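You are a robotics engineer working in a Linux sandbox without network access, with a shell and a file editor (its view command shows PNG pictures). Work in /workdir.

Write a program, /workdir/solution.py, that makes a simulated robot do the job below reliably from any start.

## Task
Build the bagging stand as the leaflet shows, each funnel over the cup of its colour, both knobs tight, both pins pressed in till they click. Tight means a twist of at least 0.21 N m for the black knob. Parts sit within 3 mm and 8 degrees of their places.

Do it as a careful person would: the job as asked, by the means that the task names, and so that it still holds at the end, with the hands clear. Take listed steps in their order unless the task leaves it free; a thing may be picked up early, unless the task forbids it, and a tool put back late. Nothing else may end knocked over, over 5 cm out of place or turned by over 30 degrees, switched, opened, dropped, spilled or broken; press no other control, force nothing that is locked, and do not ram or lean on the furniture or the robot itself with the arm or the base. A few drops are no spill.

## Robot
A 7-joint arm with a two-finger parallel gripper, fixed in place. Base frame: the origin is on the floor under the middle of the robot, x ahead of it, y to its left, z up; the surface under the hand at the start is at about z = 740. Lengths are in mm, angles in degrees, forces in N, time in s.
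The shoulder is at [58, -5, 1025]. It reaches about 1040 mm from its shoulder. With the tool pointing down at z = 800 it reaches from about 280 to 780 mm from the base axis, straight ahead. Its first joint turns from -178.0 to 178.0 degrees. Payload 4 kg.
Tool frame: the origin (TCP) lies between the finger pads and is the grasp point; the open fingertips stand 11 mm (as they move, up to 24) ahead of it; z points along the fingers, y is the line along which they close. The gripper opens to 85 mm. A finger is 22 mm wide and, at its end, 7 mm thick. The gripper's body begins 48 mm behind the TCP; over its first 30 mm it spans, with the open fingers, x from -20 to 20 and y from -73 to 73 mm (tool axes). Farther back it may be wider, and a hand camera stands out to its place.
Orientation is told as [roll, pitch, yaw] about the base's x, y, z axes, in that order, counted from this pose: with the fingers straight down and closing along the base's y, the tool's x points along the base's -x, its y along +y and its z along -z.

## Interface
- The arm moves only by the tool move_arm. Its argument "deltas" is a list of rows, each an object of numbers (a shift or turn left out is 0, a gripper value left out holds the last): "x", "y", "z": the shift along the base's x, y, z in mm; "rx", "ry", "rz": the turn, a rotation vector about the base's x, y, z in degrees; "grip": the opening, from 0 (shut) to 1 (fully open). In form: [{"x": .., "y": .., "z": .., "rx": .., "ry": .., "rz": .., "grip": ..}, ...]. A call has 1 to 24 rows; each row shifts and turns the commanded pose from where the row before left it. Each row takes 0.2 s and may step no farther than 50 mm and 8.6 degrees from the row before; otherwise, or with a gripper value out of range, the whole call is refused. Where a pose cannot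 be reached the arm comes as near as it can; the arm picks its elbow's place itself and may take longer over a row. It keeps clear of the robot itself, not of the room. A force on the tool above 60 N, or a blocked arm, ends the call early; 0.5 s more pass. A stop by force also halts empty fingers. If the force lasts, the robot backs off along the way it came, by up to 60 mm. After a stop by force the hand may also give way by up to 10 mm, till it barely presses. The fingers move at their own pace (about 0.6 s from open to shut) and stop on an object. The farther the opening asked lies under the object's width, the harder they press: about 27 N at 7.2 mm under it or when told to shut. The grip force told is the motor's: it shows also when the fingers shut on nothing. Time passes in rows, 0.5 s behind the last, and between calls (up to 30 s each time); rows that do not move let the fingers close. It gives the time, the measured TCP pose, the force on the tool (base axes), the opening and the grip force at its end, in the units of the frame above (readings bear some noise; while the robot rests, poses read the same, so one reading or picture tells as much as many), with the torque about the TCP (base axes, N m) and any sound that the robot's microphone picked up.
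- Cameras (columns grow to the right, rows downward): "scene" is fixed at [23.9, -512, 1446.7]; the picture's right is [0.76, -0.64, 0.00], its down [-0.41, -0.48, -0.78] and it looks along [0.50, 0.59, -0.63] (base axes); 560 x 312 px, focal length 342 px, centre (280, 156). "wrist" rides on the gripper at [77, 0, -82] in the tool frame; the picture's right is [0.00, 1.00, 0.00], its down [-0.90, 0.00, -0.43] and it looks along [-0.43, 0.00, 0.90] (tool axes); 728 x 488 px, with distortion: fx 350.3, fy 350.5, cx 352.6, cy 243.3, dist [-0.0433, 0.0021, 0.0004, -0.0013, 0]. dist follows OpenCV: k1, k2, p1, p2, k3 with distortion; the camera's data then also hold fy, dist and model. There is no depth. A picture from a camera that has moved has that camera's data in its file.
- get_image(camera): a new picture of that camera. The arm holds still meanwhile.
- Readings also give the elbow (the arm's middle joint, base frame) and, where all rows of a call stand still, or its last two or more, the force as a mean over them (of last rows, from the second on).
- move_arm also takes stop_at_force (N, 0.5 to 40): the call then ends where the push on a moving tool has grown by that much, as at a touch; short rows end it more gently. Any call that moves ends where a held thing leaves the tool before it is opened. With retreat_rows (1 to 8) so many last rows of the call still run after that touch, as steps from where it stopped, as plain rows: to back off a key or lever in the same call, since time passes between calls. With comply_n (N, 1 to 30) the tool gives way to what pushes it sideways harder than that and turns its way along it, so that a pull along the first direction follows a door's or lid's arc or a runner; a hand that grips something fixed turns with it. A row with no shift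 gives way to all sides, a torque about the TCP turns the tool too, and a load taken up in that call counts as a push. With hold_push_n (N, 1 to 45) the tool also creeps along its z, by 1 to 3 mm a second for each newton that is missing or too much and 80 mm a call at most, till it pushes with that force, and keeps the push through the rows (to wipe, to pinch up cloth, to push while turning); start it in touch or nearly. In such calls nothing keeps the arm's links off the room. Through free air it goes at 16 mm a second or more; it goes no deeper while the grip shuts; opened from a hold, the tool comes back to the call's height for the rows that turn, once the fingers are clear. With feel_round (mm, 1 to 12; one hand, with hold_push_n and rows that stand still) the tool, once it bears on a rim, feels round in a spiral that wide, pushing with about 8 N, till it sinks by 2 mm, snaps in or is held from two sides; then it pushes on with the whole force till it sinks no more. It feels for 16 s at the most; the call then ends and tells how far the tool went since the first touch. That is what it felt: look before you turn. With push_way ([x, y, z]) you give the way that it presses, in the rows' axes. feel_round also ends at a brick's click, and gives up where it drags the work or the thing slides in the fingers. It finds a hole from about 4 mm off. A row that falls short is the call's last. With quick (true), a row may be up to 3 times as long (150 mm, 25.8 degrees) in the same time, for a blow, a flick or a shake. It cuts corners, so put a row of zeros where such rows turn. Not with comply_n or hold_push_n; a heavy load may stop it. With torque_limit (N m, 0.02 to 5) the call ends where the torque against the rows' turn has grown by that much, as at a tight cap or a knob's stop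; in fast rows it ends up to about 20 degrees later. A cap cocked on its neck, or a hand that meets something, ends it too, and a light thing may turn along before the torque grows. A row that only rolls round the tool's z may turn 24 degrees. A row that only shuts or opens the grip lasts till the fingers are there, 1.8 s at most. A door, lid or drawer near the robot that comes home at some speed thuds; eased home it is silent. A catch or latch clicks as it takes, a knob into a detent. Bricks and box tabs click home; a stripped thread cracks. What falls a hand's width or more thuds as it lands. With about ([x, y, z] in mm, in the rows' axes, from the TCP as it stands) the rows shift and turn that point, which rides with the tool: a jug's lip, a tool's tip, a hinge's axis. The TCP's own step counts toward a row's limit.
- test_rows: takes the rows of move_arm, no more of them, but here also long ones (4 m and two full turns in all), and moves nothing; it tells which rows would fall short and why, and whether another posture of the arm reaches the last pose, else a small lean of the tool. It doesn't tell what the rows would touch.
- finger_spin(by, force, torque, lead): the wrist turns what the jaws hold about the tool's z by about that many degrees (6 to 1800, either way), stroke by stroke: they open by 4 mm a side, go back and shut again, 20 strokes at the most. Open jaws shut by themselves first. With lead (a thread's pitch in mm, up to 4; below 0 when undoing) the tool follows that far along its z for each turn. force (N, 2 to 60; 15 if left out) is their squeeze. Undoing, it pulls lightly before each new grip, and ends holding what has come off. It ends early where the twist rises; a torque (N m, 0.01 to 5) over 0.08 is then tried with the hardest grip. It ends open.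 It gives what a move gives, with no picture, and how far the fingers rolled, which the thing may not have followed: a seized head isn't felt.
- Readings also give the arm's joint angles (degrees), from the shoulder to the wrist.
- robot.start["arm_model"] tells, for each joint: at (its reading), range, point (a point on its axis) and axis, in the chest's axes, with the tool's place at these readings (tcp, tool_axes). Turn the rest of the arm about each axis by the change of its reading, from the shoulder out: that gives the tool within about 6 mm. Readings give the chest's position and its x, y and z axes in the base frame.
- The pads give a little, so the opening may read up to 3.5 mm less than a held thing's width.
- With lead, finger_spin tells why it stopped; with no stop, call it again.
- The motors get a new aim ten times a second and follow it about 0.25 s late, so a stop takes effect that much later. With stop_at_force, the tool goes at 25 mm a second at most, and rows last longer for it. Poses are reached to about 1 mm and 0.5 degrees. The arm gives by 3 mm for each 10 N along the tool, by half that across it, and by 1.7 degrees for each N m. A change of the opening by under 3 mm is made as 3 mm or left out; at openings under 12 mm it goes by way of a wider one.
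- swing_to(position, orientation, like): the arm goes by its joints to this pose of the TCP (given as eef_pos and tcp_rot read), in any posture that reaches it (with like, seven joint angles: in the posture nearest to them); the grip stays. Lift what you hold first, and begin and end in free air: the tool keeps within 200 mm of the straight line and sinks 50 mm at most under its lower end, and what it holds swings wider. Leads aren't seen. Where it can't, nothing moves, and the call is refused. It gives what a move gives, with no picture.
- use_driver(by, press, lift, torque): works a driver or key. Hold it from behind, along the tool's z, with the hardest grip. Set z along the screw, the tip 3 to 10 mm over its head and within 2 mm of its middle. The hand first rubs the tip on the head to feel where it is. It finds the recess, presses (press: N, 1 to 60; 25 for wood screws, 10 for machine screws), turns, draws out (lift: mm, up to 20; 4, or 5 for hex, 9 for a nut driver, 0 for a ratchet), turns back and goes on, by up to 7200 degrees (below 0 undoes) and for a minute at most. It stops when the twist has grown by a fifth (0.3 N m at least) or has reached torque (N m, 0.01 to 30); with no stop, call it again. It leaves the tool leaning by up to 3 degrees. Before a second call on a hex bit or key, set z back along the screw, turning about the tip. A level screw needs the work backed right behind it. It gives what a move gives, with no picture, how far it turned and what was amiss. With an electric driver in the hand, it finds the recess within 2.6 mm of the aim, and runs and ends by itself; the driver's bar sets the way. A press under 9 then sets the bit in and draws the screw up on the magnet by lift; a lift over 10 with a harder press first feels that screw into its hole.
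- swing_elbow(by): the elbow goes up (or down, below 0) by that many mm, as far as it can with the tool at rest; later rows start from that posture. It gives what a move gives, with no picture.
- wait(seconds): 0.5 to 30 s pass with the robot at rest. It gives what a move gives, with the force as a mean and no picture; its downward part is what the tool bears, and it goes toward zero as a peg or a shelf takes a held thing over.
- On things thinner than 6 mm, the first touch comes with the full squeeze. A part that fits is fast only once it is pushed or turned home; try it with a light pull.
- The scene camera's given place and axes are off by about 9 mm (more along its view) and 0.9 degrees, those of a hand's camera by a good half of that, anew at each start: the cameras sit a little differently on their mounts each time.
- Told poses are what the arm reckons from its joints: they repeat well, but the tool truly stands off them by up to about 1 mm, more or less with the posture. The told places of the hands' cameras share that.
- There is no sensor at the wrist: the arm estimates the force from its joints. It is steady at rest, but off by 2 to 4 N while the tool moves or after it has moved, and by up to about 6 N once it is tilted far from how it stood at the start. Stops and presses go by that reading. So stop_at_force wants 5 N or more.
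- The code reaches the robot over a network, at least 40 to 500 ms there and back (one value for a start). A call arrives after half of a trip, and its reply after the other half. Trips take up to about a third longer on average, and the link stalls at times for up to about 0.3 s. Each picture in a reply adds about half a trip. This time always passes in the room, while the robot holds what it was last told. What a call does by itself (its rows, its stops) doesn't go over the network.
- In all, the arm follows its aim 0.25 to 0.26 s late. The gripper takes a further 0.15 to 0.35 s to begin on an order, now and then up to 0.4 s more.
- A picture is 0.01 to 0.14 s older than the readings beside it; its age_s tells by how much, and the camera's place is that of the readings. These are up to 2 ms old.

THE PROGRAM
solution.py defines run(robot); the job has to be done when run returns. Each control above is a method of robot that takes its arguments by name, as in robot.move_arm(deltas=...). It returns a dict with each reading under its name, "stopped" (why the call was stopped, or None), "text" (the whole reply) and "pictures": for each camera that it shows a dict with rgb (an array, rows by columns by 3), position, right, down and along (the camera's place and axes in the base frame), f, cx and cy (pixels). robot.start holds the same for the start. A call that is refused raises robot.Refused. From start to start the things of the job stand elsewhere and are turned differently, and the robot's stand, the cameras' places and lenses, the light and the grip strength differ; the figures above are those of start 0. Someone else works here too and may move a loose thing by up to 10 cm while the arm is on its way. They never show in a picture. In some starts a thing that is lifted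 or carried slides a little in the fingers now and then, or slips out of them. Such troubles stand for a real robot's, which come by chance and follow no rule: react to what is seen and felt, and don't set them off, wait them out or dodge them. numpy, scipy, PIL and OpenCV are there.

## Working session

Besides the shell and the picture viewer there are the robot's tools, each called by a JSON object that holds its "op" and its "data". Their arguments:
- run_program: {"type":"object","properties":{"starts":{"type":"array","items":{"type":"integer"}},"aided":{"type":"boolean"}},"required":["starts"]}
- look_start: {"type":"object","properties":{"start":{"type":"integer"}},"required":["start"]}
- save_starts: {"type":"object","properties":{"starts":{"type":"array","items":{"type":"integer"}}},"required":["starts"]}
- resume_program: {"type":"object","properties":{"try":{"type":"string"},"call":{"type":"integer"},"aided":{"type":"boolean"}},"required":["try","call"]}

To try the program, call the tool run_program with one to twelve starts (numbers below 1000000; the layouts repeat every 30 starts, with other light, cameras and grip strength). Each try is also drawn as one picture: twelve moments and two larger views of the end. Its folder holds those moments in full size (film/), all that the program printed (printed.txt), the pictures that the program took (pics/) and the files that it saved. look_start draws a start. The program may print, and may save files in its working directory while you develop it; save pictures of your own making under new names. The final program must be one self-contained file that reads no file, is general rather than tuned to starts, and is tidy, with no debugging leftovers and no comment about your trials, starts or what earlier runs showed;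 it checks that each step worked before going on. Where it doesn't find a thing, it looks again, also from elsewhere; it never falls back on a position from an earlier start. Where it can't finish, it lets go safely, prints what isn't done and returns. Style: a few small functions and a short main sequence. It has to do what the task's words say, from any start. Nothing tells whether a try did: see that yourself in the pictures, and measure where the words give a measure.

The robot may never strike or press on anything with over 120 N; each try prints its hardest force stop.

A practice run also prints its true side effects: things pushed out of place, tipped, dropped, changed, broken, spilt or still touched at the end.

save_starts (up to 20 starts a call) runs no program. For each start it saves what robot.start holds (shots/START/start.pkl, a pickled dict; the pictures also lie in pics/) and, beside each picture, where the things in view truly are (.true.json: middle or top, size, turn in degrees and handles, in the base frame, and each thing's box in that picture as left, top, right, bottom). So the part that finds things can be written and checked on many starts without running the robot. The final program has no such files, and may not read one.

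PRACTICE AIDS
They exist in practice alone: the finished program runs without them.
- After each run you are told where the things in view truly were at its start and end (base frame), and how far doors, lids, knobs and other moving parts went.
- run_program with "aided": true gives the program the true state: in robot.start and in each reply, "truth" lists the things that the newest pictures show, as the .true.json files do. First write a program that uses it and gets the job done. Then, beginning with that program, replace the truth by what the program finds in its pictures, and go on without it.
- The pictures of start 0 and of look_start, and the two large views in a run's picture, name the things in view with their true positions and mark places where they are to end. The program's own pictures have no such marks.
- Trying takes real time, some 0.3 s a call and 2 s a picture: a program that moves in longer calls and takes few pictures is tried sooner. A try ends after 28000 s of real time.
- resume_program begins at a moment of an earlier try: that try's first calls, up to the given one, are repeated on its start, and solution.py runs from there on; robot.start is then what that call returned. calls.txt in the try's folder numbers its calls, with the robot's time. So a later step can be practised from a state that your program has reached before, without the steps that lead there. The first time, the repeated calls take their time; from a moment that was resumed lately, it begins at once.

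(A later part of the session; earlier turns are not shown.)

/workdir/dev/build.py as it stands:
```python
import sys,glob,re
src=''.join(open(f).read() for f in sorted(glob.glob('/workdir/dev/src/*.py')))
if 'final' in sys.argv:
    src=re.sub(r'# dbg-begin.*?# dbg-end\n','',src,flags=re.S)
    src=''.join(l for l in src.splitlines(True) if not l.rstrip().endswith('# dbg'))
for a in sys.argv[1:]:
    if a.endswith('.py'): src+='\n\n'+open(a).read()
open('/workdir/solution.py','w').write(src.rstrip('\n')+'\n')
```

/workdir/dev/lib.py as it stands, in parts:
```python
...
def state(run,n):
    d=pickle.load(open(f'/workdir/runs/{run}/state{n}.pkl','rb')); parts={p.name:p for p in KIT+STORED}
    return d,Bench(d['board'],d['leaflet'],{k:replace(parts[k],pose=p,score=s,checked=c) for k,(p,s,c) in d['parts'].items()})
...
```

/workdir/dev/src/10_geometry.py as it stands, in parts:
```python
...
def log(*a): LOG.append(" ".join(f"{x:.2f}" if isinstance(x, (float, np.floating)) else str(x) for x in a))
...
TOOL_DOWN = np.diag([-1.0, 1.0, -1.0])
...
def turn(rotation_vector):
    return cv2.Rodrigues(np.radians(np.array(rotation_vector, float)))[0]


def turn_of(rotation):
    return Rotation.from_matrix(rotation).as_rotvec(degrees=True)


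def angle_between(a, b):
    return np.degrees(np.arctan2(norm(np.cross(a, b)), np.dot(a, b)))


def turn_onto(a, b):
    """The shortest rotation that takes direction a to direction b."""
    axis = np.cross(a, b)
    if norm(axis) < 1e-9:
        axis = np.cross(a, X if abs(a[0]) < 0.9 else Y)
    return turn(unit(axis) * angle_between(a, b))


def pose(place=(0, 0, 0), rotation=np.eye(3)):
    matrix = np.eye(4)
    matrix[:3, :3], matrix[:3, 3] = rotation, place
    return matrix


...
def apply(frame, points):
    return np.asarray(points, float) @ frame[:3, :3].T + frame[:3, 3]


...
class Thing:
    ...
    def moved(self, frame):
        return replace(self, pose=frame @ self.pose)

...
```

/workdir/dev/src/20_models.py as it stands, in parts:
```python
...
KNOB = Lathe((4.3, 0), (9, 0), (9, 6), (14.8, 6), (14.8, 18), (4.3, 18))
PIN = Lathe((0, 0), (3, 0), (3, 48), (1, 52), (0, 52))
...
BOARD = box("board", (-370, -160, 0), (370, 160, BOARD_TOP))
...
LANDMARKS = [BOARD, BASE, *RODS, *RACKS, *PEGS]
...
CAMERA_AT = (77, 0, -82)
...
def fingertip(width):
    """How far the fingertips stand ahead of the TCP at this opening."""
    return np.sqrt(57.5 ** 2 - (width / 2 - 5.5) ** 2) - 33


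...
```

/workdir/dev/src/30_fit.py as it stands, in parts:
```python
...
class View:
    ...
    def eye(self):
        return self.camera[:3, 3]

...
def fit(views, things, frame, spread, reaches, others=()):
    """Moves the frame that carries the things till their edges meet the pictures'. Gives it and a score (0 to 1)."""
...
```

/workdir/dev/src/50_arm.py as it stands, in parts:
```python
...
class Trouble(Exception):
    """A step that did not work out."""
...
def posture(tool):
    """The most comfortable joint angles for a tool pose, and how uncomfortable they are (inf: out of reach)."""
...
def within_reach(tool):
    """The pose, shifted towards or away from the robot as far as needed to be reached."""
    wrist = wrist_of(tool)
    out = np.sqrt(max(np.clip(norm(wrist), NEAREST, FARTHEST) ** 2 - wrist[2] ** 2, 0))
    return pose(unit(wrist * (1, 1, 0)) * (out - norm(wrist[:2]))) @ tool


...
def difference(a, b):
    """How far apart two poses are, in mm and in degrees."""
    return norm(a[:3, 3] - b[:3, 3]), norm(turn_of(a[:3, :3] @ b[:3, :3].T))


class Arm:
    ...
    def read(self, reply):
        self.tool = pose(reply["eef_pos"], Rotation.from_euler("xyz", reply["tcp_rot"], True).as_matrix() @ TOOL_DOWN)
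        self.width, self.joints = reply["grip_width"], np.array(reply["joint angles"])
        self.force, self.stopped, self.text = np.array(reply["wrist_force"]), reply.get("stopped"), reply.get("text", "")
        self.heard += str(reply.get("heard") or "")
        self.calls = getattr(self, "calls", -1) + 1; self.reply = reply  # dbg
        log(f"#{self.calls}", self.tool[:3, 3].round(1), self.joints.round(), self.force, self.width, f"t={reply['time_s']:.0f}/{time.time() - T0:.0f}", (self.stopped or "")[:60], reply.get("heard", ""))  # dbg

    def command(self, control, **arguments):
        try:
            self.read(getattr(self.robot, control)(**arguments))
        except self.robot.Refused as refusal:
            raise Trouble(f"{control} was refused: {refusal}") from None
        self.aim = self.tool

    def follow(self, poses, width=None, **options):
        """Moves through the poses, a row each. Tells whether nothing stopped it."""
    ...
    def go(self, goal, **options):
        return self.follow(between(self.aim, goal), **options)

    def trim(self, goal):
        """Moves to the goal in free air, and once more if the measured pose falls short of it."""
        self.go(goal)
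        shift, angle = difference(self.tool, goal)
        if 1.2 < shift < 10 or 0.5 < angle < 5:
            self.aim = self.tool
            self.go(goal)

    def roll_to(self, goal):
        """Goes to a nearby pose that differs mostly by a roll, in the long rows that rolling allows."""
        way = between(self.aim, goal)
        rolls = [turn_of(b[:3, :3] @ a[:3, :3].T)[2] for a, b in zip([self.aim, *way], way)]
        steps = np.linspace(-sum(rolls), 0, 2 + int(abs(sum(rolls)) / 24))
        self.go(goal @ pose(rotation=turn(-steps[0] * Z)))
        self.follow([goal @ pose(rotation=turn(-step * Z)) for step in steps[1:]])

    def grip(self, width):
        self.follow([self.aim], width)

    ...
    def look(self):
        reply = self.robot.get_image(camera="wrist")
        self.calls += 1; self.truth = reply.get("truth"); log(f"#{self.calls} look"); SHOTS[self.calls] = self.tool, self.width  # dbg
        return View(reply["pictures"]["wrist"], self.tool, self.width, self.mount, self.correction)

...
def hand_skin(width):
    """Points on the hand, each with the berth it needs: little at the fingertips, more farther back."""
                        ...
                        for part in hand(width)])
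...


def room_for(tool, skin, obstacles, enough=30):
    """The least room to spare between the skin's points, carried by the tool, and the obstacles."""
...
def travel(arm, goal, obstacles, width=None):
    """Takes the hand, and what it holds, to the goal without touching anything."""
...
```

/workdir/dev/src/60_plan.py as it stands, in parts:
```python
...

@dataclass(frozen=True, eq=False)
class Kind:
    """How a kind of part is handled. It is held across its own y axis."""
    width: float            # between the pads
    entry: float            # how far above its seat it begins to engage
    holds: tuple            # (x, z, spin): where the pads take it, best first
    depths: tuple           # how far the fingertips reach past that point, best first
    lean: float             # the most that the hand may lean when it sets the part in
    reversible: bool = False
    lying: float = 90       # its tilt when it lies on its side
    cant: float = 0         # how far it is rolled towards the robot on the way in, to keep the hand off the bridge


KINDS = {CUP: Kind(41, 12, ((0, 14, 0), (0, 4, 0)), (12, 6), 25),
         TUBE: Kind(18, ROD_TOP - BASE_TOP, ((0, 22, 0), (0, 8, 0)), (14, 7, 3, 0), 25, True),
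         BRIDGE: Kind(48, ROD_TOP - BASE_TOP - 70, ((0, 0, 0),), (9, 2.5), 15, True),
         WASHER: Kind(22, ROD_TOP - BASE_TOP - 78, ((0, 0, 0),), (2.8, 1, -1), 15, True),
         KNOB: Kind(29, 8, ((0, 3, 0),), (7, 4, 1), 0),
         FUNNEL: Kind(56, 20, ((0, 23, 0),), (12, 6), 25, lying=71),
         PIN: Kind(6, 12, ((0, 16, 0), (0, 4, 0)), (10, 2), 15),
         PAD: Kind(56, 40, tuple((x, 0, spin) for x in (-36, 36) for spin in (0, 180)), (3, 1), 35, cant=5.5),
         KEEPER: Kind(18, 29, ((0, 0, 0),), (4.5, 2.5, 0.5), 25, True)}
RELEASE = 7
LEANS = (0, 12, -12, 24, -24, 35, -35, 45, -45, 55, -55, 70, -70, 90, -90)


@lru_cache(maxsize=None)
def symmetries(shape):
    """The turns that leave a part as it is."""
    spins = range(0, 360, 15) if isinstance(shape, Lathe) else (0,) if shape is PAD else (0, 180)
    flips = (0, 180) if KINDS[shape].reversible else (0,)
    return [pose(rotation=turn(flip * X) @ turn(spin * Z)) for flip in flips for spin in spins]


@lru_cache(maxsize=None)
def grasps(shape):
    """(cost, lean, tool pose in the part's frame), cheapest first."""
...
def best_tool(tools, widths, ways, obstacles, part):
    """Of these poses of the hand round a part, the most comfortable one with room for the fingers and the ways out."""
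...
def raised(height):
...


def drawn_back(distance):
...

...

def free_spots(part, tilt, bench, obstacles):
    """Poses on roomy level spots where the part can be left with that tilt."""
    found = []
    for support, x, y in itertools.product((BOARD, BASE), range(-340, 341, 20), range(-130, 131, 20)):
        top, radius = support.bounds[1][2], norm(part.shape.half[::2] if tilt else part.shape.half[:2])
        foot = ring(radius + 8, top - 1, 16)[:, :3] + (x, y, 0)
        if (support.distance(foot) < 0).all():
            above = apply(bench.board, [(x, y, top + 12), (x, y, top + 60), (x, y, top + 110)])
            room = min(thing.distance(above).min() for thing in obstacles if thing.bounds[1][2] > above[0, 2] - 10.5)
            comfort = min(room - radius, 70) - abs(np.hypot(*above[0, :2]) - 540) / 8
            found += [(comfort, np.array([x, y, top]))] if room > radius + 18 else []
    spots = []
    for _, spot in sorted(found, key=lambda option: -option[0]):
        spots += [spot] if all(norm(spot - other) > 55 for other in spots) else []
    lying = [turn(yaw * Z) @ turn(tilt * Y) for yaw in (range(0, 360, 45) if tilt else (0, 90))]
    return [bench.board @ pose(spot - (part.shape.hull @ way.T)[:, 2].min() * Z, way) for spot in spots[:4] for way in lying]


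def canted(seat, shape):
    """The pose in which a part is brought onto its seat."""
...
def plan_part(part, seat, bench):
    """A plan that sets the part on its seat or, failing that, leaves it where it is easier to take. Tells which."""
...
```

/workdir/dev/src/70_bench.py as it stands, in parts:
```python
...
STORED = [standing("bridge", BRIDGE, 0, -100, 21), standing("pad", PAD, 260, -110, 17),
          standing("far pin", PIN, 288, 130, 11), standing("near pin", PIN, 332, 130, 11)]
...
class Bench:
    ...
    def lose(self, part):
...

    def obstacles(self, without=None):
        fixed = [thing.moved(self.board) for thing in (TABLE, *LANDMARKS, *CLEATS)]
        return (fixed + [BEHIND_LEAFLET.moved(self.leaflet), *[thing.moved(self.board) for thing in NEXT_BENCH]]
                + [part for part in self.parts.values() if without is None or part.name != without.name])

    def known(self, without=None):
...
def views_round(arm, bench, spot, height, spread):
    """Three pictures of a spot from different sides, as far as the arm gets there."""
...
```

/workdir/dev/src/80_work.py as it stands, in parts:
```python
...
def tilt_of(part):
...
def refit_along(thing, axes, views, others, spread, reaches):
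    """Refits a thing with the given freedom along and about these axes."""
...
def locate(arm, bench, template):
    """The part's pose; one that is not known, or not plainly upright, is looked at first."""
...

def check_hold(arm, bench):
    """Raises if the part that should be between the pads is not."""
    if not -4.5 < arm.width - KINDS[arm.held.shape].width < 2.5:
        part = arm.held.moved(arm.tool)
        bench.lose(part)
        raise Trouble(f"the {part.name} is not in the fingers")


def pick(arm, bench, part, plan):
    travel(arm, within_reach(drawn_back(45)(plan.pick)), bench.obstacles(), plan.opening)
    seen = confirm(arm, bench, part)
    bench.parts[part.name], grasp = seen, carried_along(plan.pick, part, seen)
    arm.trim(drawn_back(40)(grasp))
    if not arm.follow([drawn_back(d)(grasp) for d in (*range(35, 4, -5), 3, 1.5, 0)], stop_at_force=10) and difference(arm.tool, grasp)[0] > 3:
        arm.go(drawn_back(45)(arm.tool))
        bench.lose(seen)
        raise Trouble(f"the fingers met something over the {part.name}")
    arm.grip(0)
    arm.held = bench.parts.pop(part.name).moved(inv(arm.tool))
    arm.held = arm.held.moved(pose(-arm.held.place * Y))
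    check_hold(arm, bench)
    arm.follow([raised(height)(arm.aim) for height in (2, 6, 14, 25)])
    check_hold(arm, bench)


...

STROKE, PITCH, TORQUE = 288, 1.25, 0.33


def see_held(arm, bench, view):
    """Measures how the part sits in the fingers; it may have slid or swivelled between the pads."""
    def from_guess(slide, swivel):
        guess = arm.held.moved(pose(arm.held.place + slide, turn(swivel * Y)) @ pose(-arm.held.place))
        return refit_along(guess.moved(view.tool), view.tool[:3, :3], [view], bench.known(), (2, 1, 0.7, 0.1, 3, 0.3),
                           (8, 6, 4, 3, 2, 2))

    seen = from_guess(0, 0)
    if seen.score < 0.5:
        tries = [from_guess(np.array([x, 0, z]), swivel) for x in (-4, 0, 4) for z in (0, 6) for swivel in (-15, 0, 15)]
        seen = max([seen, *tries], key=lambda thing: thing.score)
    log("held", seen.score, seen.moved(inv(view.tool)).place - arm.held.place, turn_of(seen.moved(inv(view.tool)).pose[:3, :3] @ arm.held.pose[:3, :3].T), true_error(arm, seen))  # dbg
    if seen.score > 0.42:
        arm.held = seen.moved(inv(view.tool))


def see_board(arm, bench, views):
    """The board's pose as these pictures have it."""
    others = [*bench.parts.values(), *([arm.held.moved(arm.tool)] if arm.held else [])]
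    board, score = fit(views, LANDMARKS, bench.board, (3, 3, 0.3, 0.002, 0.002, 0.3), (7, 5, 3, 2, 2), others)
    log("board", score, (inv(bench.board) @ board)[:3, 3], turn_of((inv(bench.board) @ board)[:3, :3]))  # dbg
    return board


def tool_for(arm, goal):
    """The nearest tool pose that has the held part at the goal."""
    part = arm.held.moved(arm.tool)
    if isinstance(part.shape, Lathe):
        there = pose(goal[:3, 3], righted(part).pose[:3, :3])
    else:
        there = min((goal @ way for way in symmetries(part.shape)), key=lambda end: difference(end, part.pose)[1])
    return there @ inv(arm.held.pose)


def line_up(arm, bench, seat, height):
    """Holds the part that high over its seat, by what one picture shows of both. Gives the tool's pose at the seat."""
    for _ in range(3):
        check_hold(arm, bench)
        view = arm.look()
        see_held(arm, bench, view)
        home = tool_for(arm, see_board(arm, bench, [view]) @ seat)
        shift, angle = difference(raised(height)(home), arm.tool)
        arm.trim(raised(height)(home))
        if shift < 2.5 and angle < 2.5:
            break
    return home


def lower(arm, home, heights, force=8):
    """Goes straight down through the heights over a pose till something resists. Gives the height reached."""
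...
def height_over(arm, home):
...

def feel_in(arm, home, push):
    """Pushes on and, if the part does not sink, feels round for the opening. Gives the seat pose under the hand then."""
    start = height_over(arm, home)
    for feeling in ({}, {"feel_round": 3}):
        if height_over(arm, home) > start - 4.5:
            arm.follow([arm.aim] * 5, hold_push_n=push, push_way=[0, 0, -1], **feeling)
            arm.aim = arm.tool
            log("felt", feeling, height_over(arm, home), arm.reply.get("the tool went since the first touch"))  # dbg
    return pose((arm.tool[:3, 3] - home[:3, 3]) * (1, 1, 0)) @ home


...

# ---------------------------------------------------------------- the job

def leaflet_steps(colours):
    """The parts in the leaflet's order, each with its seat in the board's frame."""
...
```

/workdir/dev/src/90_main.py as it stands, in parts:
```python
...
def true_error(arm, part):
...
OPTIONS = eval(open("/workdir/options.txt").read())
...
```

View /workdir/runs/020_start0/film.png

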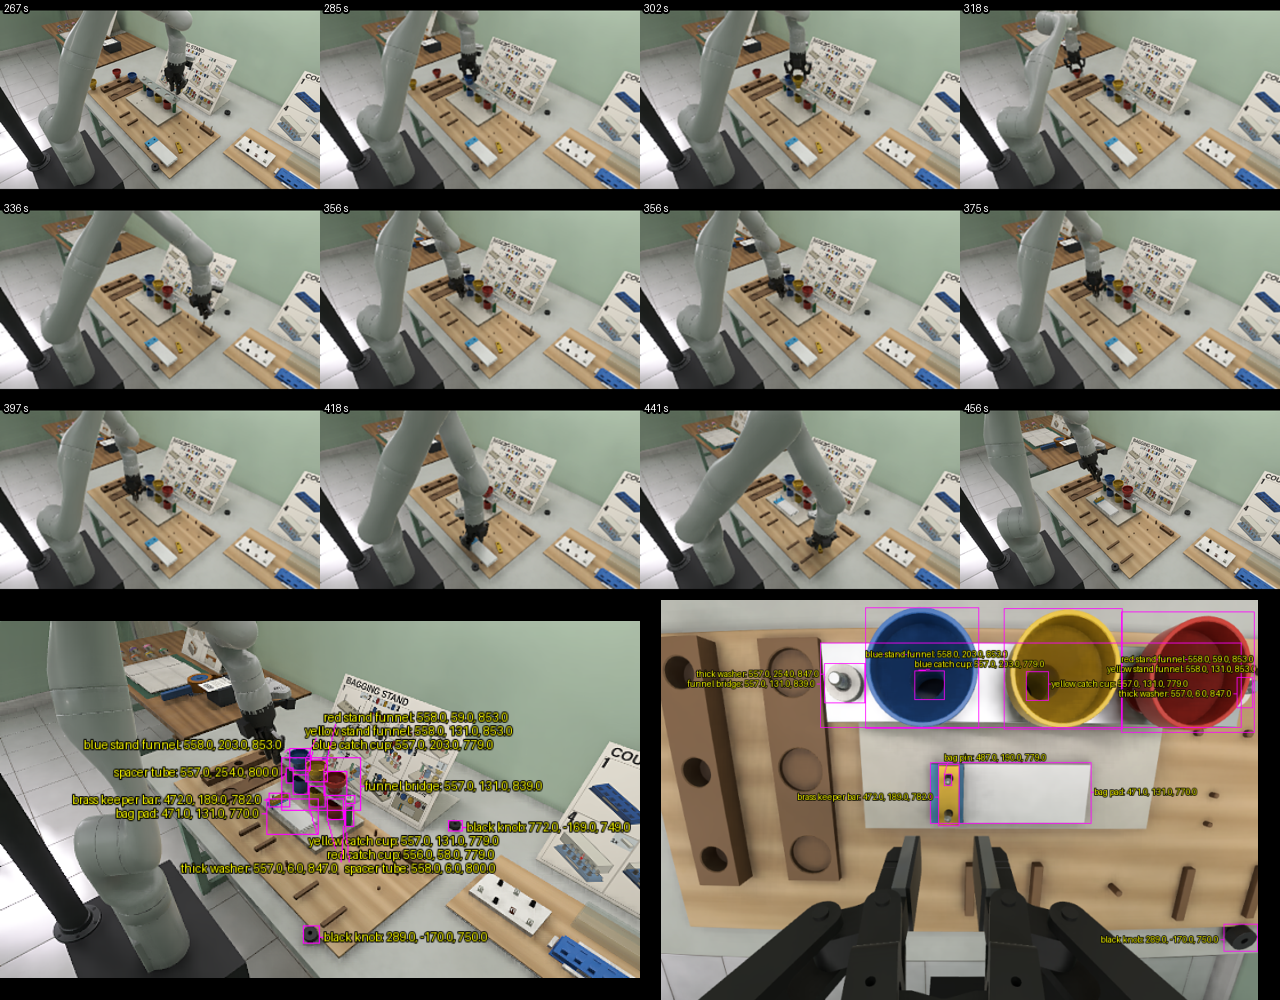

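```bash
cd /workdir && python - <<'E'
def sub(p,a,b,n=1):
    s=open(p).read(); assert s.count(a)>=1,(p,a); open(p,'w').write(s.replace(a,b) if n==0 else s.replace(a,b,n))
def cut(p,a,b,new):
    s=open(p).read(); i=s.index(a); j=s.index(b,i) if b else len(s); open(p,'w').write(s[:i]+new+s[j:])
A,P,B,W,M=['dev/src/%s.py'%n for n in ('50_arm','60_plan','70_bench','80_work','90_main')]
cut(P,'@dataclass\nclass Plan','def free_spots','''@dataclass
class Plan:
    pick: np.ndarray        # the tool's pose on the part
    opening: float          # of the fingers on the way there
    place: np.ndarray       # the tool's pose with the part at its goal
    goal: np.ndarray        # the part's pose there, turned as the hand brings it
    cost: float


def plan_place(part, grasp, goals, obstacles, entry):
    """The cost and the tool's pose for setting a part, held so, at the best of the goals."""
    width = KINDS[part.shape].width
    ways_out = [raised(h) for h in (entry + 25, *np.linspace(0, entry + 10, 2 + int(entry / 15)))]
    ends = [replace(part, pose=goal @ way) for goal in goals for way in symmetries(part.shape)]
    return best_tool([end.pose @ grasp for end in ends], (width, width + RELEASE), ways_out, obstacles, ends)


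def plan_move(part, goals, obstacles, most_lean, entry):
    """The best way to take a part and set it at one of the goals, or None."""
    width, best = KINDS[part.shape].width, None
    ways_in = [raised(20)] + [drawn_back(d) for d in (0, 15, 45)]
    for (cost, lean, grasp), gap in itertools.product(grasps(part.shape), (16, 8)):
        cost += (16 - gap) / 8
        if abs(lean) > most_lean or (best and cost >= best.cost):
            continue
        pick_cost, pick = best_tool([part.pose @ way @ grasp for way in symmetries(part.shape)], (width, width + gap),
                                    ways_in, obstacles, itertools.repeat(part))
        if pick is None:
            continue
        place_cost, place = plan_place(part, grasp, goals, obstacles, entry)
        if place is not None and (best is None or cost + pick_cost + place_cost < best.cost):
            best = Plan(pick, width + gap, place, place @ inv(grasp), cost + pick_cost + place_cost)
    return best


''')
sub(P,'''    """Poses on roomy level spots where the part can be left with that tilt."""
    found = []
''','''    """Poses on roomy level spots where the part can be left with that tilt; a part that has a holder goes there."""
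    found = [bench.board @ stored.pose for stored in STORED if stored.name == part.name]
    if found and not tilt:
        return found
    found = []
''')
sub(B,'''    def obstacles(self, without=None):''','''    def move_board(self, board):
        """Takes in a new pose of the board; what lies on it has gone along."""
        for name, part in self.parts.items():
            if (abs(apply(inv(self.board), part.place)[:2]) < BOARD.shape.half[:2]).all():
                self.parts[name] = part.moved(board @ inv(self.board))
        self.board = board

    def obstacles(self, without=None):''')
cut(W,'def check_hold','def pick','''def holds(arm):
    return arm.held is not None and -4.5 < arm.width - KINDS[arm.held.shape].width < 2.5


def check_hold(arm):
    if not holds(arm):
        raise Trouble(f"the {arm.held.name} is not in the fingers")


''')
sub(W,'check_hold(arm, bench)','check_hold(arm)',0)
cut(W,'STROKE, PITCH','def see_held','')
cut(W,'def see_board','def line_up','''def see_board(arm, bench, views):
    """Measures the board's pose anew."""
    others = [*bench.parts.values(), *([arm.held.moved(arm.tool)] if arm.held else [])]
    board, score = fit(views, LANDMARKS, bench.board, (3, 3, 0.3, 0.002, 0.002, 0.3), (7, 5, 3, 2, 2), others)
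    log("board", score, (inv(bench.board) @ board)[:3, 3], turn_of((inv(bench.board) @ board)[:3, :3]))  # dbg
    if score > 0.3:
        bench.move_board(board)


def tool_for(arm, goal):
    """The nearest tool pose that has the held part at the goal."""
    part = arm.held.moved(arm.tool)
    if isinstance(part.shape, Lathe):
        axis = part.pose[:3, 2] * np.sign(part.pose[:3, 2] @ goal[:3, 2])
        there = pose(goal[:3, 3], turn_onto(axis, goal[:3, 2]) @ part.pose[:3, :3])
    else:
        there = min((goal @ way for way in symmetries(part.shape)), key=lambda end: difference(end, part.pose)[1])
    return there @ inv(arm.held.pose)


''')
sub(W,'''        home = tool_for(arm, see_board(arm, bench, [view]) @ seat)
        shift, angle = difference(raised(height)(home), arm.tool)
''','''        see_board(arm, bench, [view])
        home = tool_for(arm, bench.board @ seat)
        if room_for(home, hand_skin(round(arm.width)), bench.obstacles(), 3) < -2.5:
            raise Trouble(f"the {arm.held.name} has shifted in the fingers")
        shift, angle = difference(raised(height)(home), arm.tool)
''')
cut(W,'def feel_in','# ---------------------------------------------------------------- the job','''def feel_in(arm, home, push, enough):
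    """Pushes on and, unless the part sinks to that height, feels round for the opening. Gives the seat as felt."""
    for feeling in ({}, {"feel_round": 3}):
        if height_over(arm, home) > enough:
            arm.follow([arm.aim] * 5, hold_push_n=push, push_way=[0, 0, -1], **feeling)
            arm.aim = arm.tool
            log("felt", feeling, height_over(arm, home), arm.reply.get("the tool went since the first touch"))  # dbg
    return pose((arm.tool[:3, 3] - home[:3, 3]) * (1, 1, 0)) @ home


def slide_on(arm, home, entry):
    """Lowers a loose-fitting part onto its seat. Tells whether it got there."""
    heights = sorted({*range(entry - 4, entry + 4), *range(3, entry, 4), *range(-3, 3)}, reverse=True)
    for _ in range(3):
        height = lower(arm, home, heights)
        log("lowered to", height)  # dbg
        if height < 2.5:
            return True
        home = feel_in(arm, home, 10, max(height - 3.5, 2.5))
        if height_over(arm, home) > max(height - 2, 2.5):
            break
    return False


def rolled(axis, tool, angles):
    """The tool's poses when turned clockwise by these angles about an upright axis through a point."""
    return [pose(axis, turn(-angle * Z)) @ pose(-axis) @ tool for angle in angles]


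def start_thread(arm, home, entry):
    """Sets a knob on its rod and gives it a first turn under a light push."""
    if lower(arm, home, range(entry + 8, -1, -1), 6) > entry + 3:
        home = feel_in(arm, home, 8, entry + 3)
    log("knob touches at", height_over(arm, home))  # dbg
    if height_over(arm, home) > entry + 3:
        return False
    arm.follow(rolled((home @ arm.held.pose)[:3, 3], arm.aim, range(8, 97, 8)), hold_push_n=6, push_way=[0, 0, -1])
    arm.aim = arm.tool
    return True


def press_in(arm, home, entry):
    """Starts a pin in its hole and presses it down, as hard as the fingers can hold it, till it clicks."""
    if lower(arm, home, range(entry + 6, 0, -1), 6) > entry - 3:
        home = feel_in(arm, home, 8, entry - 3)
    if height_over(arm, home) > entry - 3:
        return False
    for depth in (2, 6):
        if CLICK not in arm.heard:
            lower(arm, home, range(entry, -depth - 1, -1), 24)
    log("pressed", arm.heard, height_over(arm, home))  # dbg
    return True


def let_go(arm, bench, rise):
    """Opens a little and leaves straight up."""
    check_hold(arm)
    part = arm.held.moved(arm.tool)
    arm.grip(KINDS[part.shape].width + RELEASE)
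    bench.parts[part.name], arm.held = part, None
    arm.follow([within_reach(raised(height)(arm.aim)) for height in (4, 12, *np.linspace(24, rise, 1 + int(rise / 30)))])


def set_down(arm, bench, place, goal):
    """Leaves the part on a free spot, to take it anew."""
    travel(arm, raised(25)(place), bench.obstacles())
    check_hold(arm)
    see_held(arm, bench, arm.look())
    home = tool_for(arm, goal)
    arm.go(raised(18)(home))
    height = lower(arm, home, (15, 12, 9, *range(6, -4, -1)), 6)
    log("set down at", height)  # dbg
    let_go(arm, bench, 45)


def set_in(arm, bench, plan, seat):
    """Takes the held part to its seat and leaves it there."""
    shape = arm.held.shape
    entry, insert = KINDS[shape].entry, {KNOB: start_thread, PIN: press_in}.get(shape, slide_on)
    travel(arm, raised(entry + 10)(plan.place), bench.obstacles())
    for _ in range(3):
        home = line_up(arm, bench, canted(seat, shape), entry + 10)
        if insert(arm, home, entry):
            return let_go(arm, bench, max(entry + 10, 45))
        arm.go(raised(entry + 10 - height_over(arm, home))(arm.tool))
    raise Trouble(f"the {arm.held.name} did not go in")


def free_hand(arm, bench):
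    """Draws back and puts down whatever the hand still holds."""
    if arm.held and not holds(arm):
        bench.lose(arm.held.moved(arm.tool))
        arm.held = None
        arm.grip(arm.width + RELEASE)
    arm.go(within_reach(raised(40)(arm.tool)))
    for tilt in (0, KINDS[arm.held.shape].lying) if arm.held else ():
        obstacles, grasp = bench.obstacles(), inv(arm.held.pose)
        _, place = plan_place(arm.held, grasp, free_spots(arm.held, tilt, bench, obstacles), obstacles, 0)
        if place is not None:
            return set_down(arm, bench, place, place @ arm.held.pose)
    if arm.held:
        lower(arm, arm.tool, range(-4, -300, -4), 6)
        let_go(arm, bench, 60)


# ---------------------------------------------------------------- making fast and checking

STROKE, PITCH, TORQUE, CLICK = 288, 1.25, 0.33, "snap"


def tighten(arm, bench, seat):
    """Runs a started knob down stroke by stroke and then tightens it. Tells whether it took the torque."""
    def stroke_start():
        axis = (bench.board @ seat)[:3, 3]
        facing = np.degrees(np.arctan2(axis[1], axis[0])) + 180 + STROKE / 2
        return axis, pose(axis + (fingertip(width) - 1) * Z, turn(facing * Z) @ TOOL_DOWN)

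    width, tight = KINDS[KNOB].width, False
    travel(arm, raised(45)(stroke_start()[1]), bench.obstacles(), width + 12)
    see_board(arm, bench, [arm.look()])
    axis, start = stroke_start()
    arm.trim(raised(30)(start))
    if lower(arm, start, range(27, -1, -3)) > 3:
        raise Trouble("the fingers met something over the knob")
    for _ in range(OPTIONS.get("strokes", 12)):  # dbg
        arm.grip(0)
        if abs(arm.width - width) > 4:
            break
        free = arm.follow(rolled(axis, start, range(24, STROKE + 1, 24)), torque_limit=0.24)
        log("stroke", free, arm.reply["ft_torque"])  # dbg
        arm.grip(width + 12)
        if not free:
            arm.roll_to(rolled(axis, start, [STROKE / 4])[0])
            arm.command("finger_spin", by=40, torque=TORQUE, lead=PITCH)
            log(arm.text.replace("\\n", "|"))  # dbg
            tight = "twist" in (arm.stopped or "")
            if tight:
                break
        arm.roll_to(start)
    arm.grip(width + 12)
    arm.go(raised(45)(arm.aim))
    return tight


def press_top(arm, bench, seat):
    """Presses on a started pin's top with a shut fingertip. Tells whether it has clicked."""
    if CLICK not in arm.heard:
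        top = (bench.board @ seat)[:3, 3] + PIN.half[2] * Z
        on_top = pose(top, bench.board[:3, :3] @ turn(90 * Z) @ turn(-12 * Y) @ turn(180 * Z) @ TOOL_DOWN) @ pose((0, 3, -fingertip(0)))
        travel(arm, raised(25)(on_top), bench.obstacles(), 0)
        arm.trim(raised(20)(on_top))
        lower(arm, on_top, np.arange(18, -14, -1.5), 42)
        arm.go(raised(45)(on_top))
        arm.grip(20)
    return CLICK in arm.heard


def off_seat(part, seat):
    """How far a part is from its seat: sideways, upwards, and in degrees."""
    way = part.place - seat[:3, 3]
    if isinstance(part.shape, Lathe):
        return norm(way[:2]), way[2], tilt_of(part)
    return norm(way[:2]), way[2], min(difference(part.pose, seat @ way)[1] for way in symmetries(part.shape))


def is_set_in(part, seat):
    """Whether a part sits on its seat or, if it is a knob or a pin, has been started there."""
    aside, above, angle = off_seat(part, seat)
    if part.shape in (KNOB, PIN):
        return aside < 4 and above < KINDS[part.shape].entry + 3 and angle < 12
    return np.hypot(aside, above) < 2.8 and angle < 6


def is_seated(arm, bench, name, seat):
    """Looks whether the part sits where it should: from where the hand is and, in doubt, from other sides."""
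    def shows_in(views):
        see_board(arm, bench, views)
        part = bench.parts[name]
        seen = refit_along(part, np.eye(3), views, bench.known(part), (1, 1, 0.5, 0.4, 0.4, 0.4), (4, 3, 2, 2))
        log("seated?", name, seen.score, seen.place - part.place, tilt_of(seen), true_error(arm, part))  # dbg
        return seen.score > 0.42 and norm(seen.place - part.place) < 2.8 and tilt_of(seen) < 6

    bench.parts[name] = replace(bench.parts[name], pose=bench.board @ seat)
    return shows_in([arm.look()]) or shows_in(views_round(arm, bench, bench.parts[name].place, 200, 90))


def bring(arm, bench, part, seat):
    """Takes a part to its seat. One that is awkward to take is only stood up elsewhere; tells which it was."""
    plan, direct = plan_part(part, bench.board @ seat, bench)
    log("plan", part.name, direct, plan.cost, plan.opening, "leans", angle_between(plan.pick[:3, 2], -Z), angle_between(plan.place[:3, 2], -Z))  # dbg
    pick(arm, bench, part, plan)
    if direct:
        set_in(arm, bench, plan, seat)
    else:
        set_down(arm, bench, plan.place, plan.goal)
    return direct


def install(arm, bench, template, seat):
    """One step of the leaflet; after a mishap the part is found and taken again."""
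    arm.heard, make_fast = "", {KNOB: tighten, PIN: press_top}.get(template.shape)
    for _ in range(8):
        try:
            part = locate(arm, bench, template)
            there = is_set_in(part, bench.board @ seat)
            if not there and not bring(arm, bench, part, seat):
                continue
            if template.shape is KNOB and OPTIONS.get("fast"): return  # dbg
            if (not make_fast or make_fast(arm, bench, seat)) and (there or is_seated(arm, bench, part.name, seat)):
                return
            bench.lose(bench.parts[part.name])
            raise Trouble(f"the {part.name} is not home")
        except Trouble as trouble:
            print(f"{trouble}; trying again")
            log("TROUBLE", trouble)  # dbg
            free_hand(arm, bench)
    raise Trouble(f"the {template.name} could not be fitted")


''')
sub(W,'''    for _ in range(OPTIONS.get("strokes", 12)):  # dbg
''','''    for _ in range(12):
''')
E
cat > /tmp/t.py <<'E'
exec(open('/workdir/dev/lib.py').read())
d,bench=state('020_start0',14)
for k in (13,14):
    seat=leaflet_steps(d['colours'])[k][1]
    top = (bench.board @ seat)[:3, 3] + PIN.half[2] * Z
    on_top = pose(top, bench.board[:3, :3] @ turn(90 * Z) @ turn(-12 * Y) @ turn(180 * Z) @ TOOL_DOWN) @ pose((0, 3, -fingertip(0)))
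    P=inv(bench.board)@on_top; print(P[:3,2],apply(P,CAMERA_AT),posture(on_top)[0], room_for(raised(-14)(on_top),hand_skin(0),[o for o in bench.obstacles() if 'pin' not in o.name]))
E
python /tmp/t.py
```

```text
[ 0.    0.21 -0.98] [-57.    80.23 184.92] [ 32.64  31.15   7.   112.61   4.12  25.77 -30.47] 22.203004323664597
[ 0.    0.21 -0.98] [-57.    48.23 184.92] [ 35.05  28.72   7.   117.84   6.24  23.24 -34.67] 23.012971400780543
```

```bash
cd /workdir && echo "dict(fast=True)" > options.txt && python dev/build.py && python -c "import ast;ast.parse(open('solution.py').read())"
```

```text
(no output)
```

{"op": "run_program", "data": {"starts": [32,37], "aided": true}}

```text
start 32: the program ran to its end; ended at 206 s after 103 calls; force stops 0; side effects: none; picture: runs/021_start32/film.png
truly, at the start (base frame, mm): funnel bridge middle [375.0, 276.0, 765.0], turned -45.0 degrees; blue catch cup middle [322.0, 513.0, 777.0], turned -45.0 degrees; blue stand funnel middle [313.0, 737.0, 770.0], turned 38.0 degrees; yellow catch cup middle [385.0, 576.0, 777.0], turned -45.0 degrees; yellow stand funnel middle [168.0, 431.0, 779.0], turned -93.0 degrees; red catch cup middle [131.0, 577.0, 771.0], turned 21.0 degrees; red stand funnel middle [235.0, 618.0, 779.0], turned -150.0 degrees; spacer tube middle [682.0, 383.0, 761.0], turned -101.0 degrees; thick washer middle [711.0, 313.0, 750.0], turned 118.0 degrees; spacer tube middle [751.0, 151.0, 784.0], turned -179.0 degrees; thick washer middle [783.0, 336.0, 744.0], turned -130.0 degrees; bag pad middle [551.0, 85.0, 762.0], turned -45.0 degrees; brass keeper bar middle [614.0, 127.0, 755.0], turned -159.0 degrees; black knob middle [852.0, 278.0, 749.0], turned 76.0 degrees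; black knob middle [698.0, 84.0, 758.0], turned -23.0 degrees; bag pin middle [741.0, 235.0, 777.0], turned -45.0 degrees
truly, at the end (base frame, mm): funnel bridge middle [375.0, 276.0, 765.0], turned -45.0 degrees; blue catch cup middle [464.0, 467.0, 779.0], turned -9.0 degrees; blue stand funnel middle [313.0, 737.0, 770.0], turned 38.0 degrees; yellow catch cup middle [515.0, 415.0, 779.0], turned -55.0 degrees; yellow stand funnel middle [168.0, 431.0, 779.0], turned -93.0 degrees; red catch cup middle [566.0, 364.0, 779.0], turned -82.0 degrees; red stand funnel middle [235.0, 618.0, 779.0], turned -150.0 degrees; spacer tube middle [682.0, 383.0, 761.0], turned -101.0 degrees; thick washer middle [711.0, 313.0, 750.0], turned 118.0 degrees; spacer tube middle [751.0, 151.0, 784.0], turned -179.0 degrees; thick washer middle [783.0, 336.0, 744.0], turned -130.0 degrees; bag pad middle [551.0, 85.0, 762.0], turned -45.0 degrees; brass keeper bar middle [615.0, 127.0, 755.0], turned -159.0 degrees; black knob middle [852.0, 278.0, 749.0], turned 76.0 degrees; black knob middle [698.0, 84.0, 758.0], turned -23.0 degrees; bag pin middle [741.0, 235.0, 777.0], turned -45.0 degrees
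found no way to take the left tube; trying again
found no way to take the left tube; trying again
found no way to take the left tube; trying again
found no way to take the left tube; trying again
found no way to take the left tube; trying again
found no way to take the left tube; trying again
found no way to take the left tube; trying again
found no way to take the left tube; trying again
Traceback (most recent call last):
  File "solution.py", line 1608, in run
    if i not in OPTIONS.get("skip", ()): install(arm, bench, part, seat)
                                         ~~~~~~~^^^^^^^^^^^^^^^^^^^^^^^^
  File "solution.py", line 1551, in install
    raise Trouble(f"the {template.name} could not be fitted")
<run_path>.Trouble: the left tube could not be fitted

start 37: the program ran to its end; ended at 879 s after 434 calls; force stops 0; side effects: none; picture: runs/021_start37/film.png
truly, at the start (base frame, mm): funnel bridge middle [233.0, 346.0, 765.0], turned -45.0 degrees; blue catch cup middle [-74.0, 633.0, 760.0], turned -133.0 degrees; blue stand funnel middle [221.0, 763.0, 770.0], turned 173.0 degrees; yellow catch cup middle [244.0, 647.0, 777.0], turned -45.0 degrees; yellow stand funnel middle [11.0, 517.0, 779.0], turned 72.0 degrees; red catch cup middle [6.0, 709.0, 760.0], turned 49.0 degrees; red stand funnel middle [113.0, 651.0, 781.0], turned -45.0 degrees; spacer tube middle [580.0, 361.0, 784.0], turned 14.0 degrees; thick washer middle [519.0, 356.0, 753.0], turned -15.0 degrees; spacer tube middle [674.0, 293.0, 775.0], turned 86.0 degrees; thick washer middle [682.0, 371.0, 744.0], turned 80.0 degrees; bag pad middle [410.0, 156.0, 762.0], turned -45.0 degrees; brass keeper bar middle [499.0, 238.0, 755.0], turned 149.0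 degrees; black knob middle [610.0, 222.0, 758.0], turned 69.0 degrees; black knob middle [531.0, 170.0, 758.0], turned 101.0 degrees; bag pin middle [600.0, 305.0, 777.0], turned -45.0 degrees
truly, at the end (base frame, mm): funnel bridge middle [373.0, 487.0, 839.0], turned -45.0 degrees; blue catch cup middle [322.0, 538.0, 779.0], turned -126.0 degrees; blue stand funnel middle [323.0, 538.0, 853.0], turned -173.0 degrees; yellow catch cup middle [373.0, 486.0, 779.0], turned -61.0 degrees; yellow stand funnel middle [373.0, 487.0, 853.0], turned 59.0 degrees; red catch cup middle [425.0, 435.0, 779.0], turned 7.0 degrees; red stand funnel middle [425.0, 436.0, 853.0], turned -46.0 degrees; thick washer middle [285.0, 575.0, 847.0], turned -45.0 degrees; spacer tube middle [286.0, 575.0, 800.0], turned 128.0 degrees; bag pad middle [311.0, 426.0, 770.0], turned -45.0 degrees; brass keeper bar middle [270.0, 469.0, 782.0], turned 135.0 degrees; black knob middle [286.0, 574.0, 867.0], turned 66.0 degrees; bag pin middle [281.0, 479.0, 779.0], turned -16.0 degrees; bag pin middle [258.0, 457.0, 779.0], turned 30.0 degrees; bagging stand work board middle [304.0, 417.0, 755.0], turned -45.0 degrees; stand base middle [344.0, 456.0, 806.0], turned -45.0 degrees
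the blue cup is not where it was; trying again
the red cup is not where it was; trying again
```

```bash
cd /workdir && grep -v '^#' runs/021_start32/log.txt | cut -c1-150 | head -90; echo; grep '===' runs/021_start37/log.txt
```

```text
board 0.42
board 0.69
cal scores 0.65 0.85
calibrated [444.86 345.34 740.01] [  0.    -0.   -45.04] [-2.72 -9.49 -3.57 -0.25  0.01 -0.12 -0.33 -0.54  0.27] leaflet 0.53
blue funnel 0.72 [-369.    181.96   29.03] 0.22
yellow funnel 0.71 [-255.4  -136.71   39.67] 0.15
red funnel 0.68 [-339.83   43.05   38.33] 0.75
blue cup 0.64 [-204.32   29.95   36.96] 0.41
yellow cup 0.77 [-204.3   120.09   37.38] 0.38
red cup 0.62 [-384.7   -59.46   30.92] 20.76
keeper 0.67 [273.81 -35.71  14.38] 2.12
left tube 0.75 [141.6  192.44  21.94] 111.28
left knob 0.82 [334.79 239.11   8.52] 0.25
left washer 0.64 [244.81 230.77   4.32] 2.16
right tube 0.59 [352.94  77.77  42.96] 0.24
right knob 0.72 [362.69  -6.91  17.32] 1.40
right washer 0.59 [210.86 163.5   11.39] 48.94
=== state0 at call 32 time 46.60 real 81
plan blue cup True 0.09 57 leans 0.41 0.00
confirm blue cup 0.68 [-0.28  0.9  -0.29] 1.74 | truth [0.6 1.  0.3] tilt 0
held 0.76 [-2.2  -0.01  1.33] [-0.   -1.34  0.  ] | truth [-0.5  2.3  1.6] tilt 2
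board 0.60 [ 0.57 -0.02 -0.63] [ 0.   -0.   -0.06]
lowered to 8.51
felt {} -1.09 None
lowered to -1.19
board 0.60 [-0.11 -0.4  -0.54] [-0.    0.   -0.07]
seated? blue cup 0.72 [ 0.6  -0.13 -1.09] 0.44 | truth [1.1 2.8 1.2] tilt 0
=== state1 at call 48 time 103.00 real 156
plan yellow cup True 0.00 57 leans 0.38 0.00
confirm yellow cup 0.71 [-1.04  0.84 -0.23] 1.09 | truth [0.  0.9 1. ] tilt 0
held 0.80 [-1.33 -0.    0.83] [ 0.04 -0.88  0.  ] | truth [1.6 2.  1.8] tilt 1
board 0.64 [-0.85 -0.1   0.27] [-0.   -0.    0.15]
held 0.81 [-0.02  0.01  0.02] [ 0.03 -0.01  0.01] | truth [2.1 2.1 1.8] tilt 0
board 0.63 [ 0.34 -0.12 -0.14] [-0.   -0.   -0.02]
lowered to 9.54
felt {} 9.44 None
felt {'feel_round': 3} -1.06 [-1.0, -0.5, -10.4]
lowered to -0.86
board 0.66 [-0.09 -0.22  0.12] [-0.   -0.    0.04]
seated? yellow cup 0.73 [ 0.05 -0.19 -1.1 ] 0.03 | truth [2.3 1.6 0.9] tilt 0
=== state2 at call 67 time 131.20 real 222
inspected 0.56 [-384.1   -58.35   31.69] 20.59
plan red cup True 0.27 57 leans 20.59 0.00
confirm red cup 0.68 [ 0.17 -0.57 -0.44] 0.12 | truth [-0.4  2.4  0.7] tilt 21
held 0.71 [-0.59 -0.01  0.4 ] [ 0.1   0.32 -0.  ] | truth [2.8 0.2 2.3] tilt 0
board 0.61 [-1.08  0.68 -0.03] [-0.   -0.    0.02]
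lowered to 8.29
felt {} -1.01 None
lowered to -1.21
board 0.62 [-0.13  0.24  0.07] [-0.   -0.   -0.02]
seated? red cup 0.70 [ 0.11 -0.02 -1.22] 0.30 | truth [ 2.6 -0.   0.9] tilt 0
=== state3 at call 89 time 166.40 real 288
inspected 0.48 [142.14 193.64  18.89] 74.84
TROUBLE found no way to take the left tube
TROUBLE found no way to take the left tube
TROUBLE found no way to take the left tube
TROUBLE found no way to take the left tube
TROUBLE found no way to take the left tube
TROUBLE found no way to take the left tube
TROUBLE found no way to take the left tube
TROUBLE found no way to take the left tube

=== state0 at call 29 time 48.20 real 86
=== state1 at call 114 time 242.80 real 366
=== state2 at call 131 time 274.40 real 446
=== state3 at call 218 time 439.10 real 740
=== state4 at call 233 time 478.60 real 834
=== state5 at call 254 time 525.40 real 946
=== state6 at call 270 time 553.40 real 1012
=== state7 at call 283 time 580.00 real 1071
=== state8 at call 298 time 606.80 real 1150
=== state9 at call 311 time 634.00 real 1247
=== state10 at call 325 time 664.20 real 1348
=== state11 at call 339 time 692.80 real 1418
=== state12 at call 352 time 717.90 real 1477
=== state13 at call 365 time 744.00 real 1552
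=== state14 at call 386 time 784.40 real 1777
=== state15 at call 403 time 820.20 real 1978
=== state16 at call 420 time 851.60 real 2064
=== state17 at call 434 time 878.60 real 2133
```

```bash
cd /workdir && grep -v '^#' runs/021_start37/log.txt | grep -v '^board' | cut -c1-130 | sed -n '1,75p'
```

```text
cal scores 0.67 0.85
calibrated [304.38 417.19 739.91] [  0.    -0.   -45.04] [ 2.1   1.64  1.7   0.29  0.1   0.06 -0.03 -0.73  0.38] leaflet 0.67
blue funnel 0.62 [-302.67  185.75   30.47] 0.43
yellow funnel 0.70 [-278.13 -137.21   38.92] 0.51
red funnel 0.63 [-300.05   29.69   41.  ] 0.30
blue cup 0.67 [-420.05 -115.63   19.67] 90.44
yellow cup 0.72 [-204.64  120.04   36.46] 0.80
red cup 0.52 [-416.66   -4.85   19.68] 90.34
keeper 0.59 [264.3   10.83  14.79] 3.21
left tube 0.66 [349.1  174.5   33.81] 0.54
left knob 0.74 [335.   -13.98  16.81] 0.71
left washer 0.63 [194.88 109.04  12.41] 0.31
right tube 0.51 [235.05 154.82  43.95] 0.30
right knob 0.75 [353.95  78.13  16.92] 0.50
right washer 0.58 [299.55 233.77   5.91] 3.72
=== state0 at call 29 time 48.20 real 86
inspected 0.75 [-419.83 -115.59   19.37] 89.67
plan blue cup False 4.54 57 leans 0.42 0.00
confirm blue cup 0.67 [ 0.28 -0.51 -0.21] 0.17 | truth [-0.2  0.9  0.9] tilt 90
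held 0.62 [-0.96 -0.02  0.04] [ 0.  -0.4 -0.4] | truth [0.9 0.9 2.1] tilt 91
set down at -1.32
plan blue cup False 4.50 57 leans 0.10 0.00
confirm blue cup 0.72 [ 0.24 -0.01 -0.23] 0.43 | truth [0.6 1.5 1.2] tilt 90
held 0.58 [-0.66 -0.11 -0.32] [-0.   -0.16  0.27] | truth [1.7 0.8 1. ] tilt 90
set down at -1.38
plan blue cup False 4.50 57 leans 0.16 0.00
confirm blue cup 0.72 [ 1.94 -1.15 -0.24] 0.35 | truth [0.7 1.2 2.3] tilt 90
held 0.60 [-0.57 -0.05 -0.35] [-0.   -0.46  0.11] | truth [1.4 1.1 1.1] tilt 90
set down at -1.30
plan blue cup False 4.50 57 leans 0.14 0.00
confirm blue cup 0.27 [ 2.99 -2.82 -0.02] 2.43 | truth [ 3. -1.  2.] tilt 90
TROUBLE the blue cup is not where it was
search blue cup None 0.77 [106.65  32.    44.8 ]
inspected 0.66 [106.73  31.57  45.81] 90.11
plan blue cup False 5.17 57 leans 35.15 55.00
confirm blue cup 0.75 [ 0.1   0.13 -0.31] 2.12 | truth [-0.2 -0.1  0.6] tilt 90
held 0.67 [-1.11 -0.14  2.03] [ 0.02 -3.3  -0.18] | truth [-2.9  1.7 -0.6] tilt 178
set down at 0.81
plan blue cup True 0.05 57 leans 0.00 0.00
confirm blue cup 0.43 [-2.5   1.1  -0.25] 0.33 | truth [0.  0.6 0.3] tilt 180
held 0.60 [-0.61 -0.04  0.89] [ 0.06 -0.02 -0.  ] | truth [-0.   1.3  1.6] tilt 180
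lowered to -1.59
seated? blue cup 0.59 [-0.54  0.26 -0.9 ] 0.12 | truth [-1.2  1.1  0.8] tilt 180
=== state1 at call 114 time 242.80 real 366
plan yellow cup True 0.00 57 leans 0.80 0.00
confirm yellow cup 0.72 [-1.1   0.15  0.11] 1.54 | truth [0.3 0.8 1.2] tilt 0
held 0.70 [-0.73 -0.07 -0.37] [ 0.01 -0.77 -0.  ] | truth [0.6 0.5 1.2] tilt 1
lowered to 9.68
felt {} 9.28 None
felt {'feel_round': 3} -0.92 [-0.2, -0.7, -10.2]
lowered to -0.72
seated? yellow cup 0.73 [-0.13  0.28 -0.67] 1.03 | truth [0.5 1.  0.4] tilt 0
=== state2 at call 131 time 274.40 real 446
inspected 0.69 [-416.86   -4.12   19.08] 89.73
plan red cup False 5.23 57 leans 14.56 0.00
confirm red cup 0.72 [ 1.59 -0.16 -0.09] 0.33 | truth [-2.   0.7  1.4] tilt 90
held 0.60 [-0.48 -0.04 -0.75] [-0.    0.33 -0.04] | truth [1.7 1.6 2.2] tilt 90
set down at -1.25
plan red cup False 4.50 57 leans 0.18 0.00
confirm red cup 0.75 [ 1.86 -1.35 -0.2 ] 0.21 | truth [0.6 0.7 2.4] tilt 90
held 0.57 [-0.32  0.04 -0.55] [-0.   -0.19 -0.01] | truth [1.6 1.5 1.2] tilt 90
set down at -0.82
plan red cup False 4.50 57 leans 0.70 0.00
confirm red cup 0.71 [ 1.98 -1.69 -0.23] 0.12 | truth [1.2 1.1 2. ] tilt 90
held 0.57 [-0.41 -0.02 -0.14] [-0.   -0.08  0.02] | truth [1.7 1.9 1. ] tilt 90
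set down at -0.90
plan red cup False 4.50 57 leans 0.68 0.00
confirm red cup 0.31 [-2.92  2.84  0.01] 2.65 | truth [-0.9  3.5  1.9] tilt 90
TROUBLE the red cup is not where it was
search red cup None 0.63 [73.76 33.4  44.9 ]
inspected 0.61 [73.24 32.87 45.9 ] 90.24
plan red cup False 5.15 57 leans 35.26 55.00
confirm red cup 0.80 [ 0.12 -0.18 -0.34] 1.24 | truth [-0.   0.3  0.9] tilt 90
held 0.71 [-1.32 -0.11  1.95] [ 0.01 -2.33 -0.08] | truth [-2.4  1.9 -0.3] tilt 178
set down at 0.61
```

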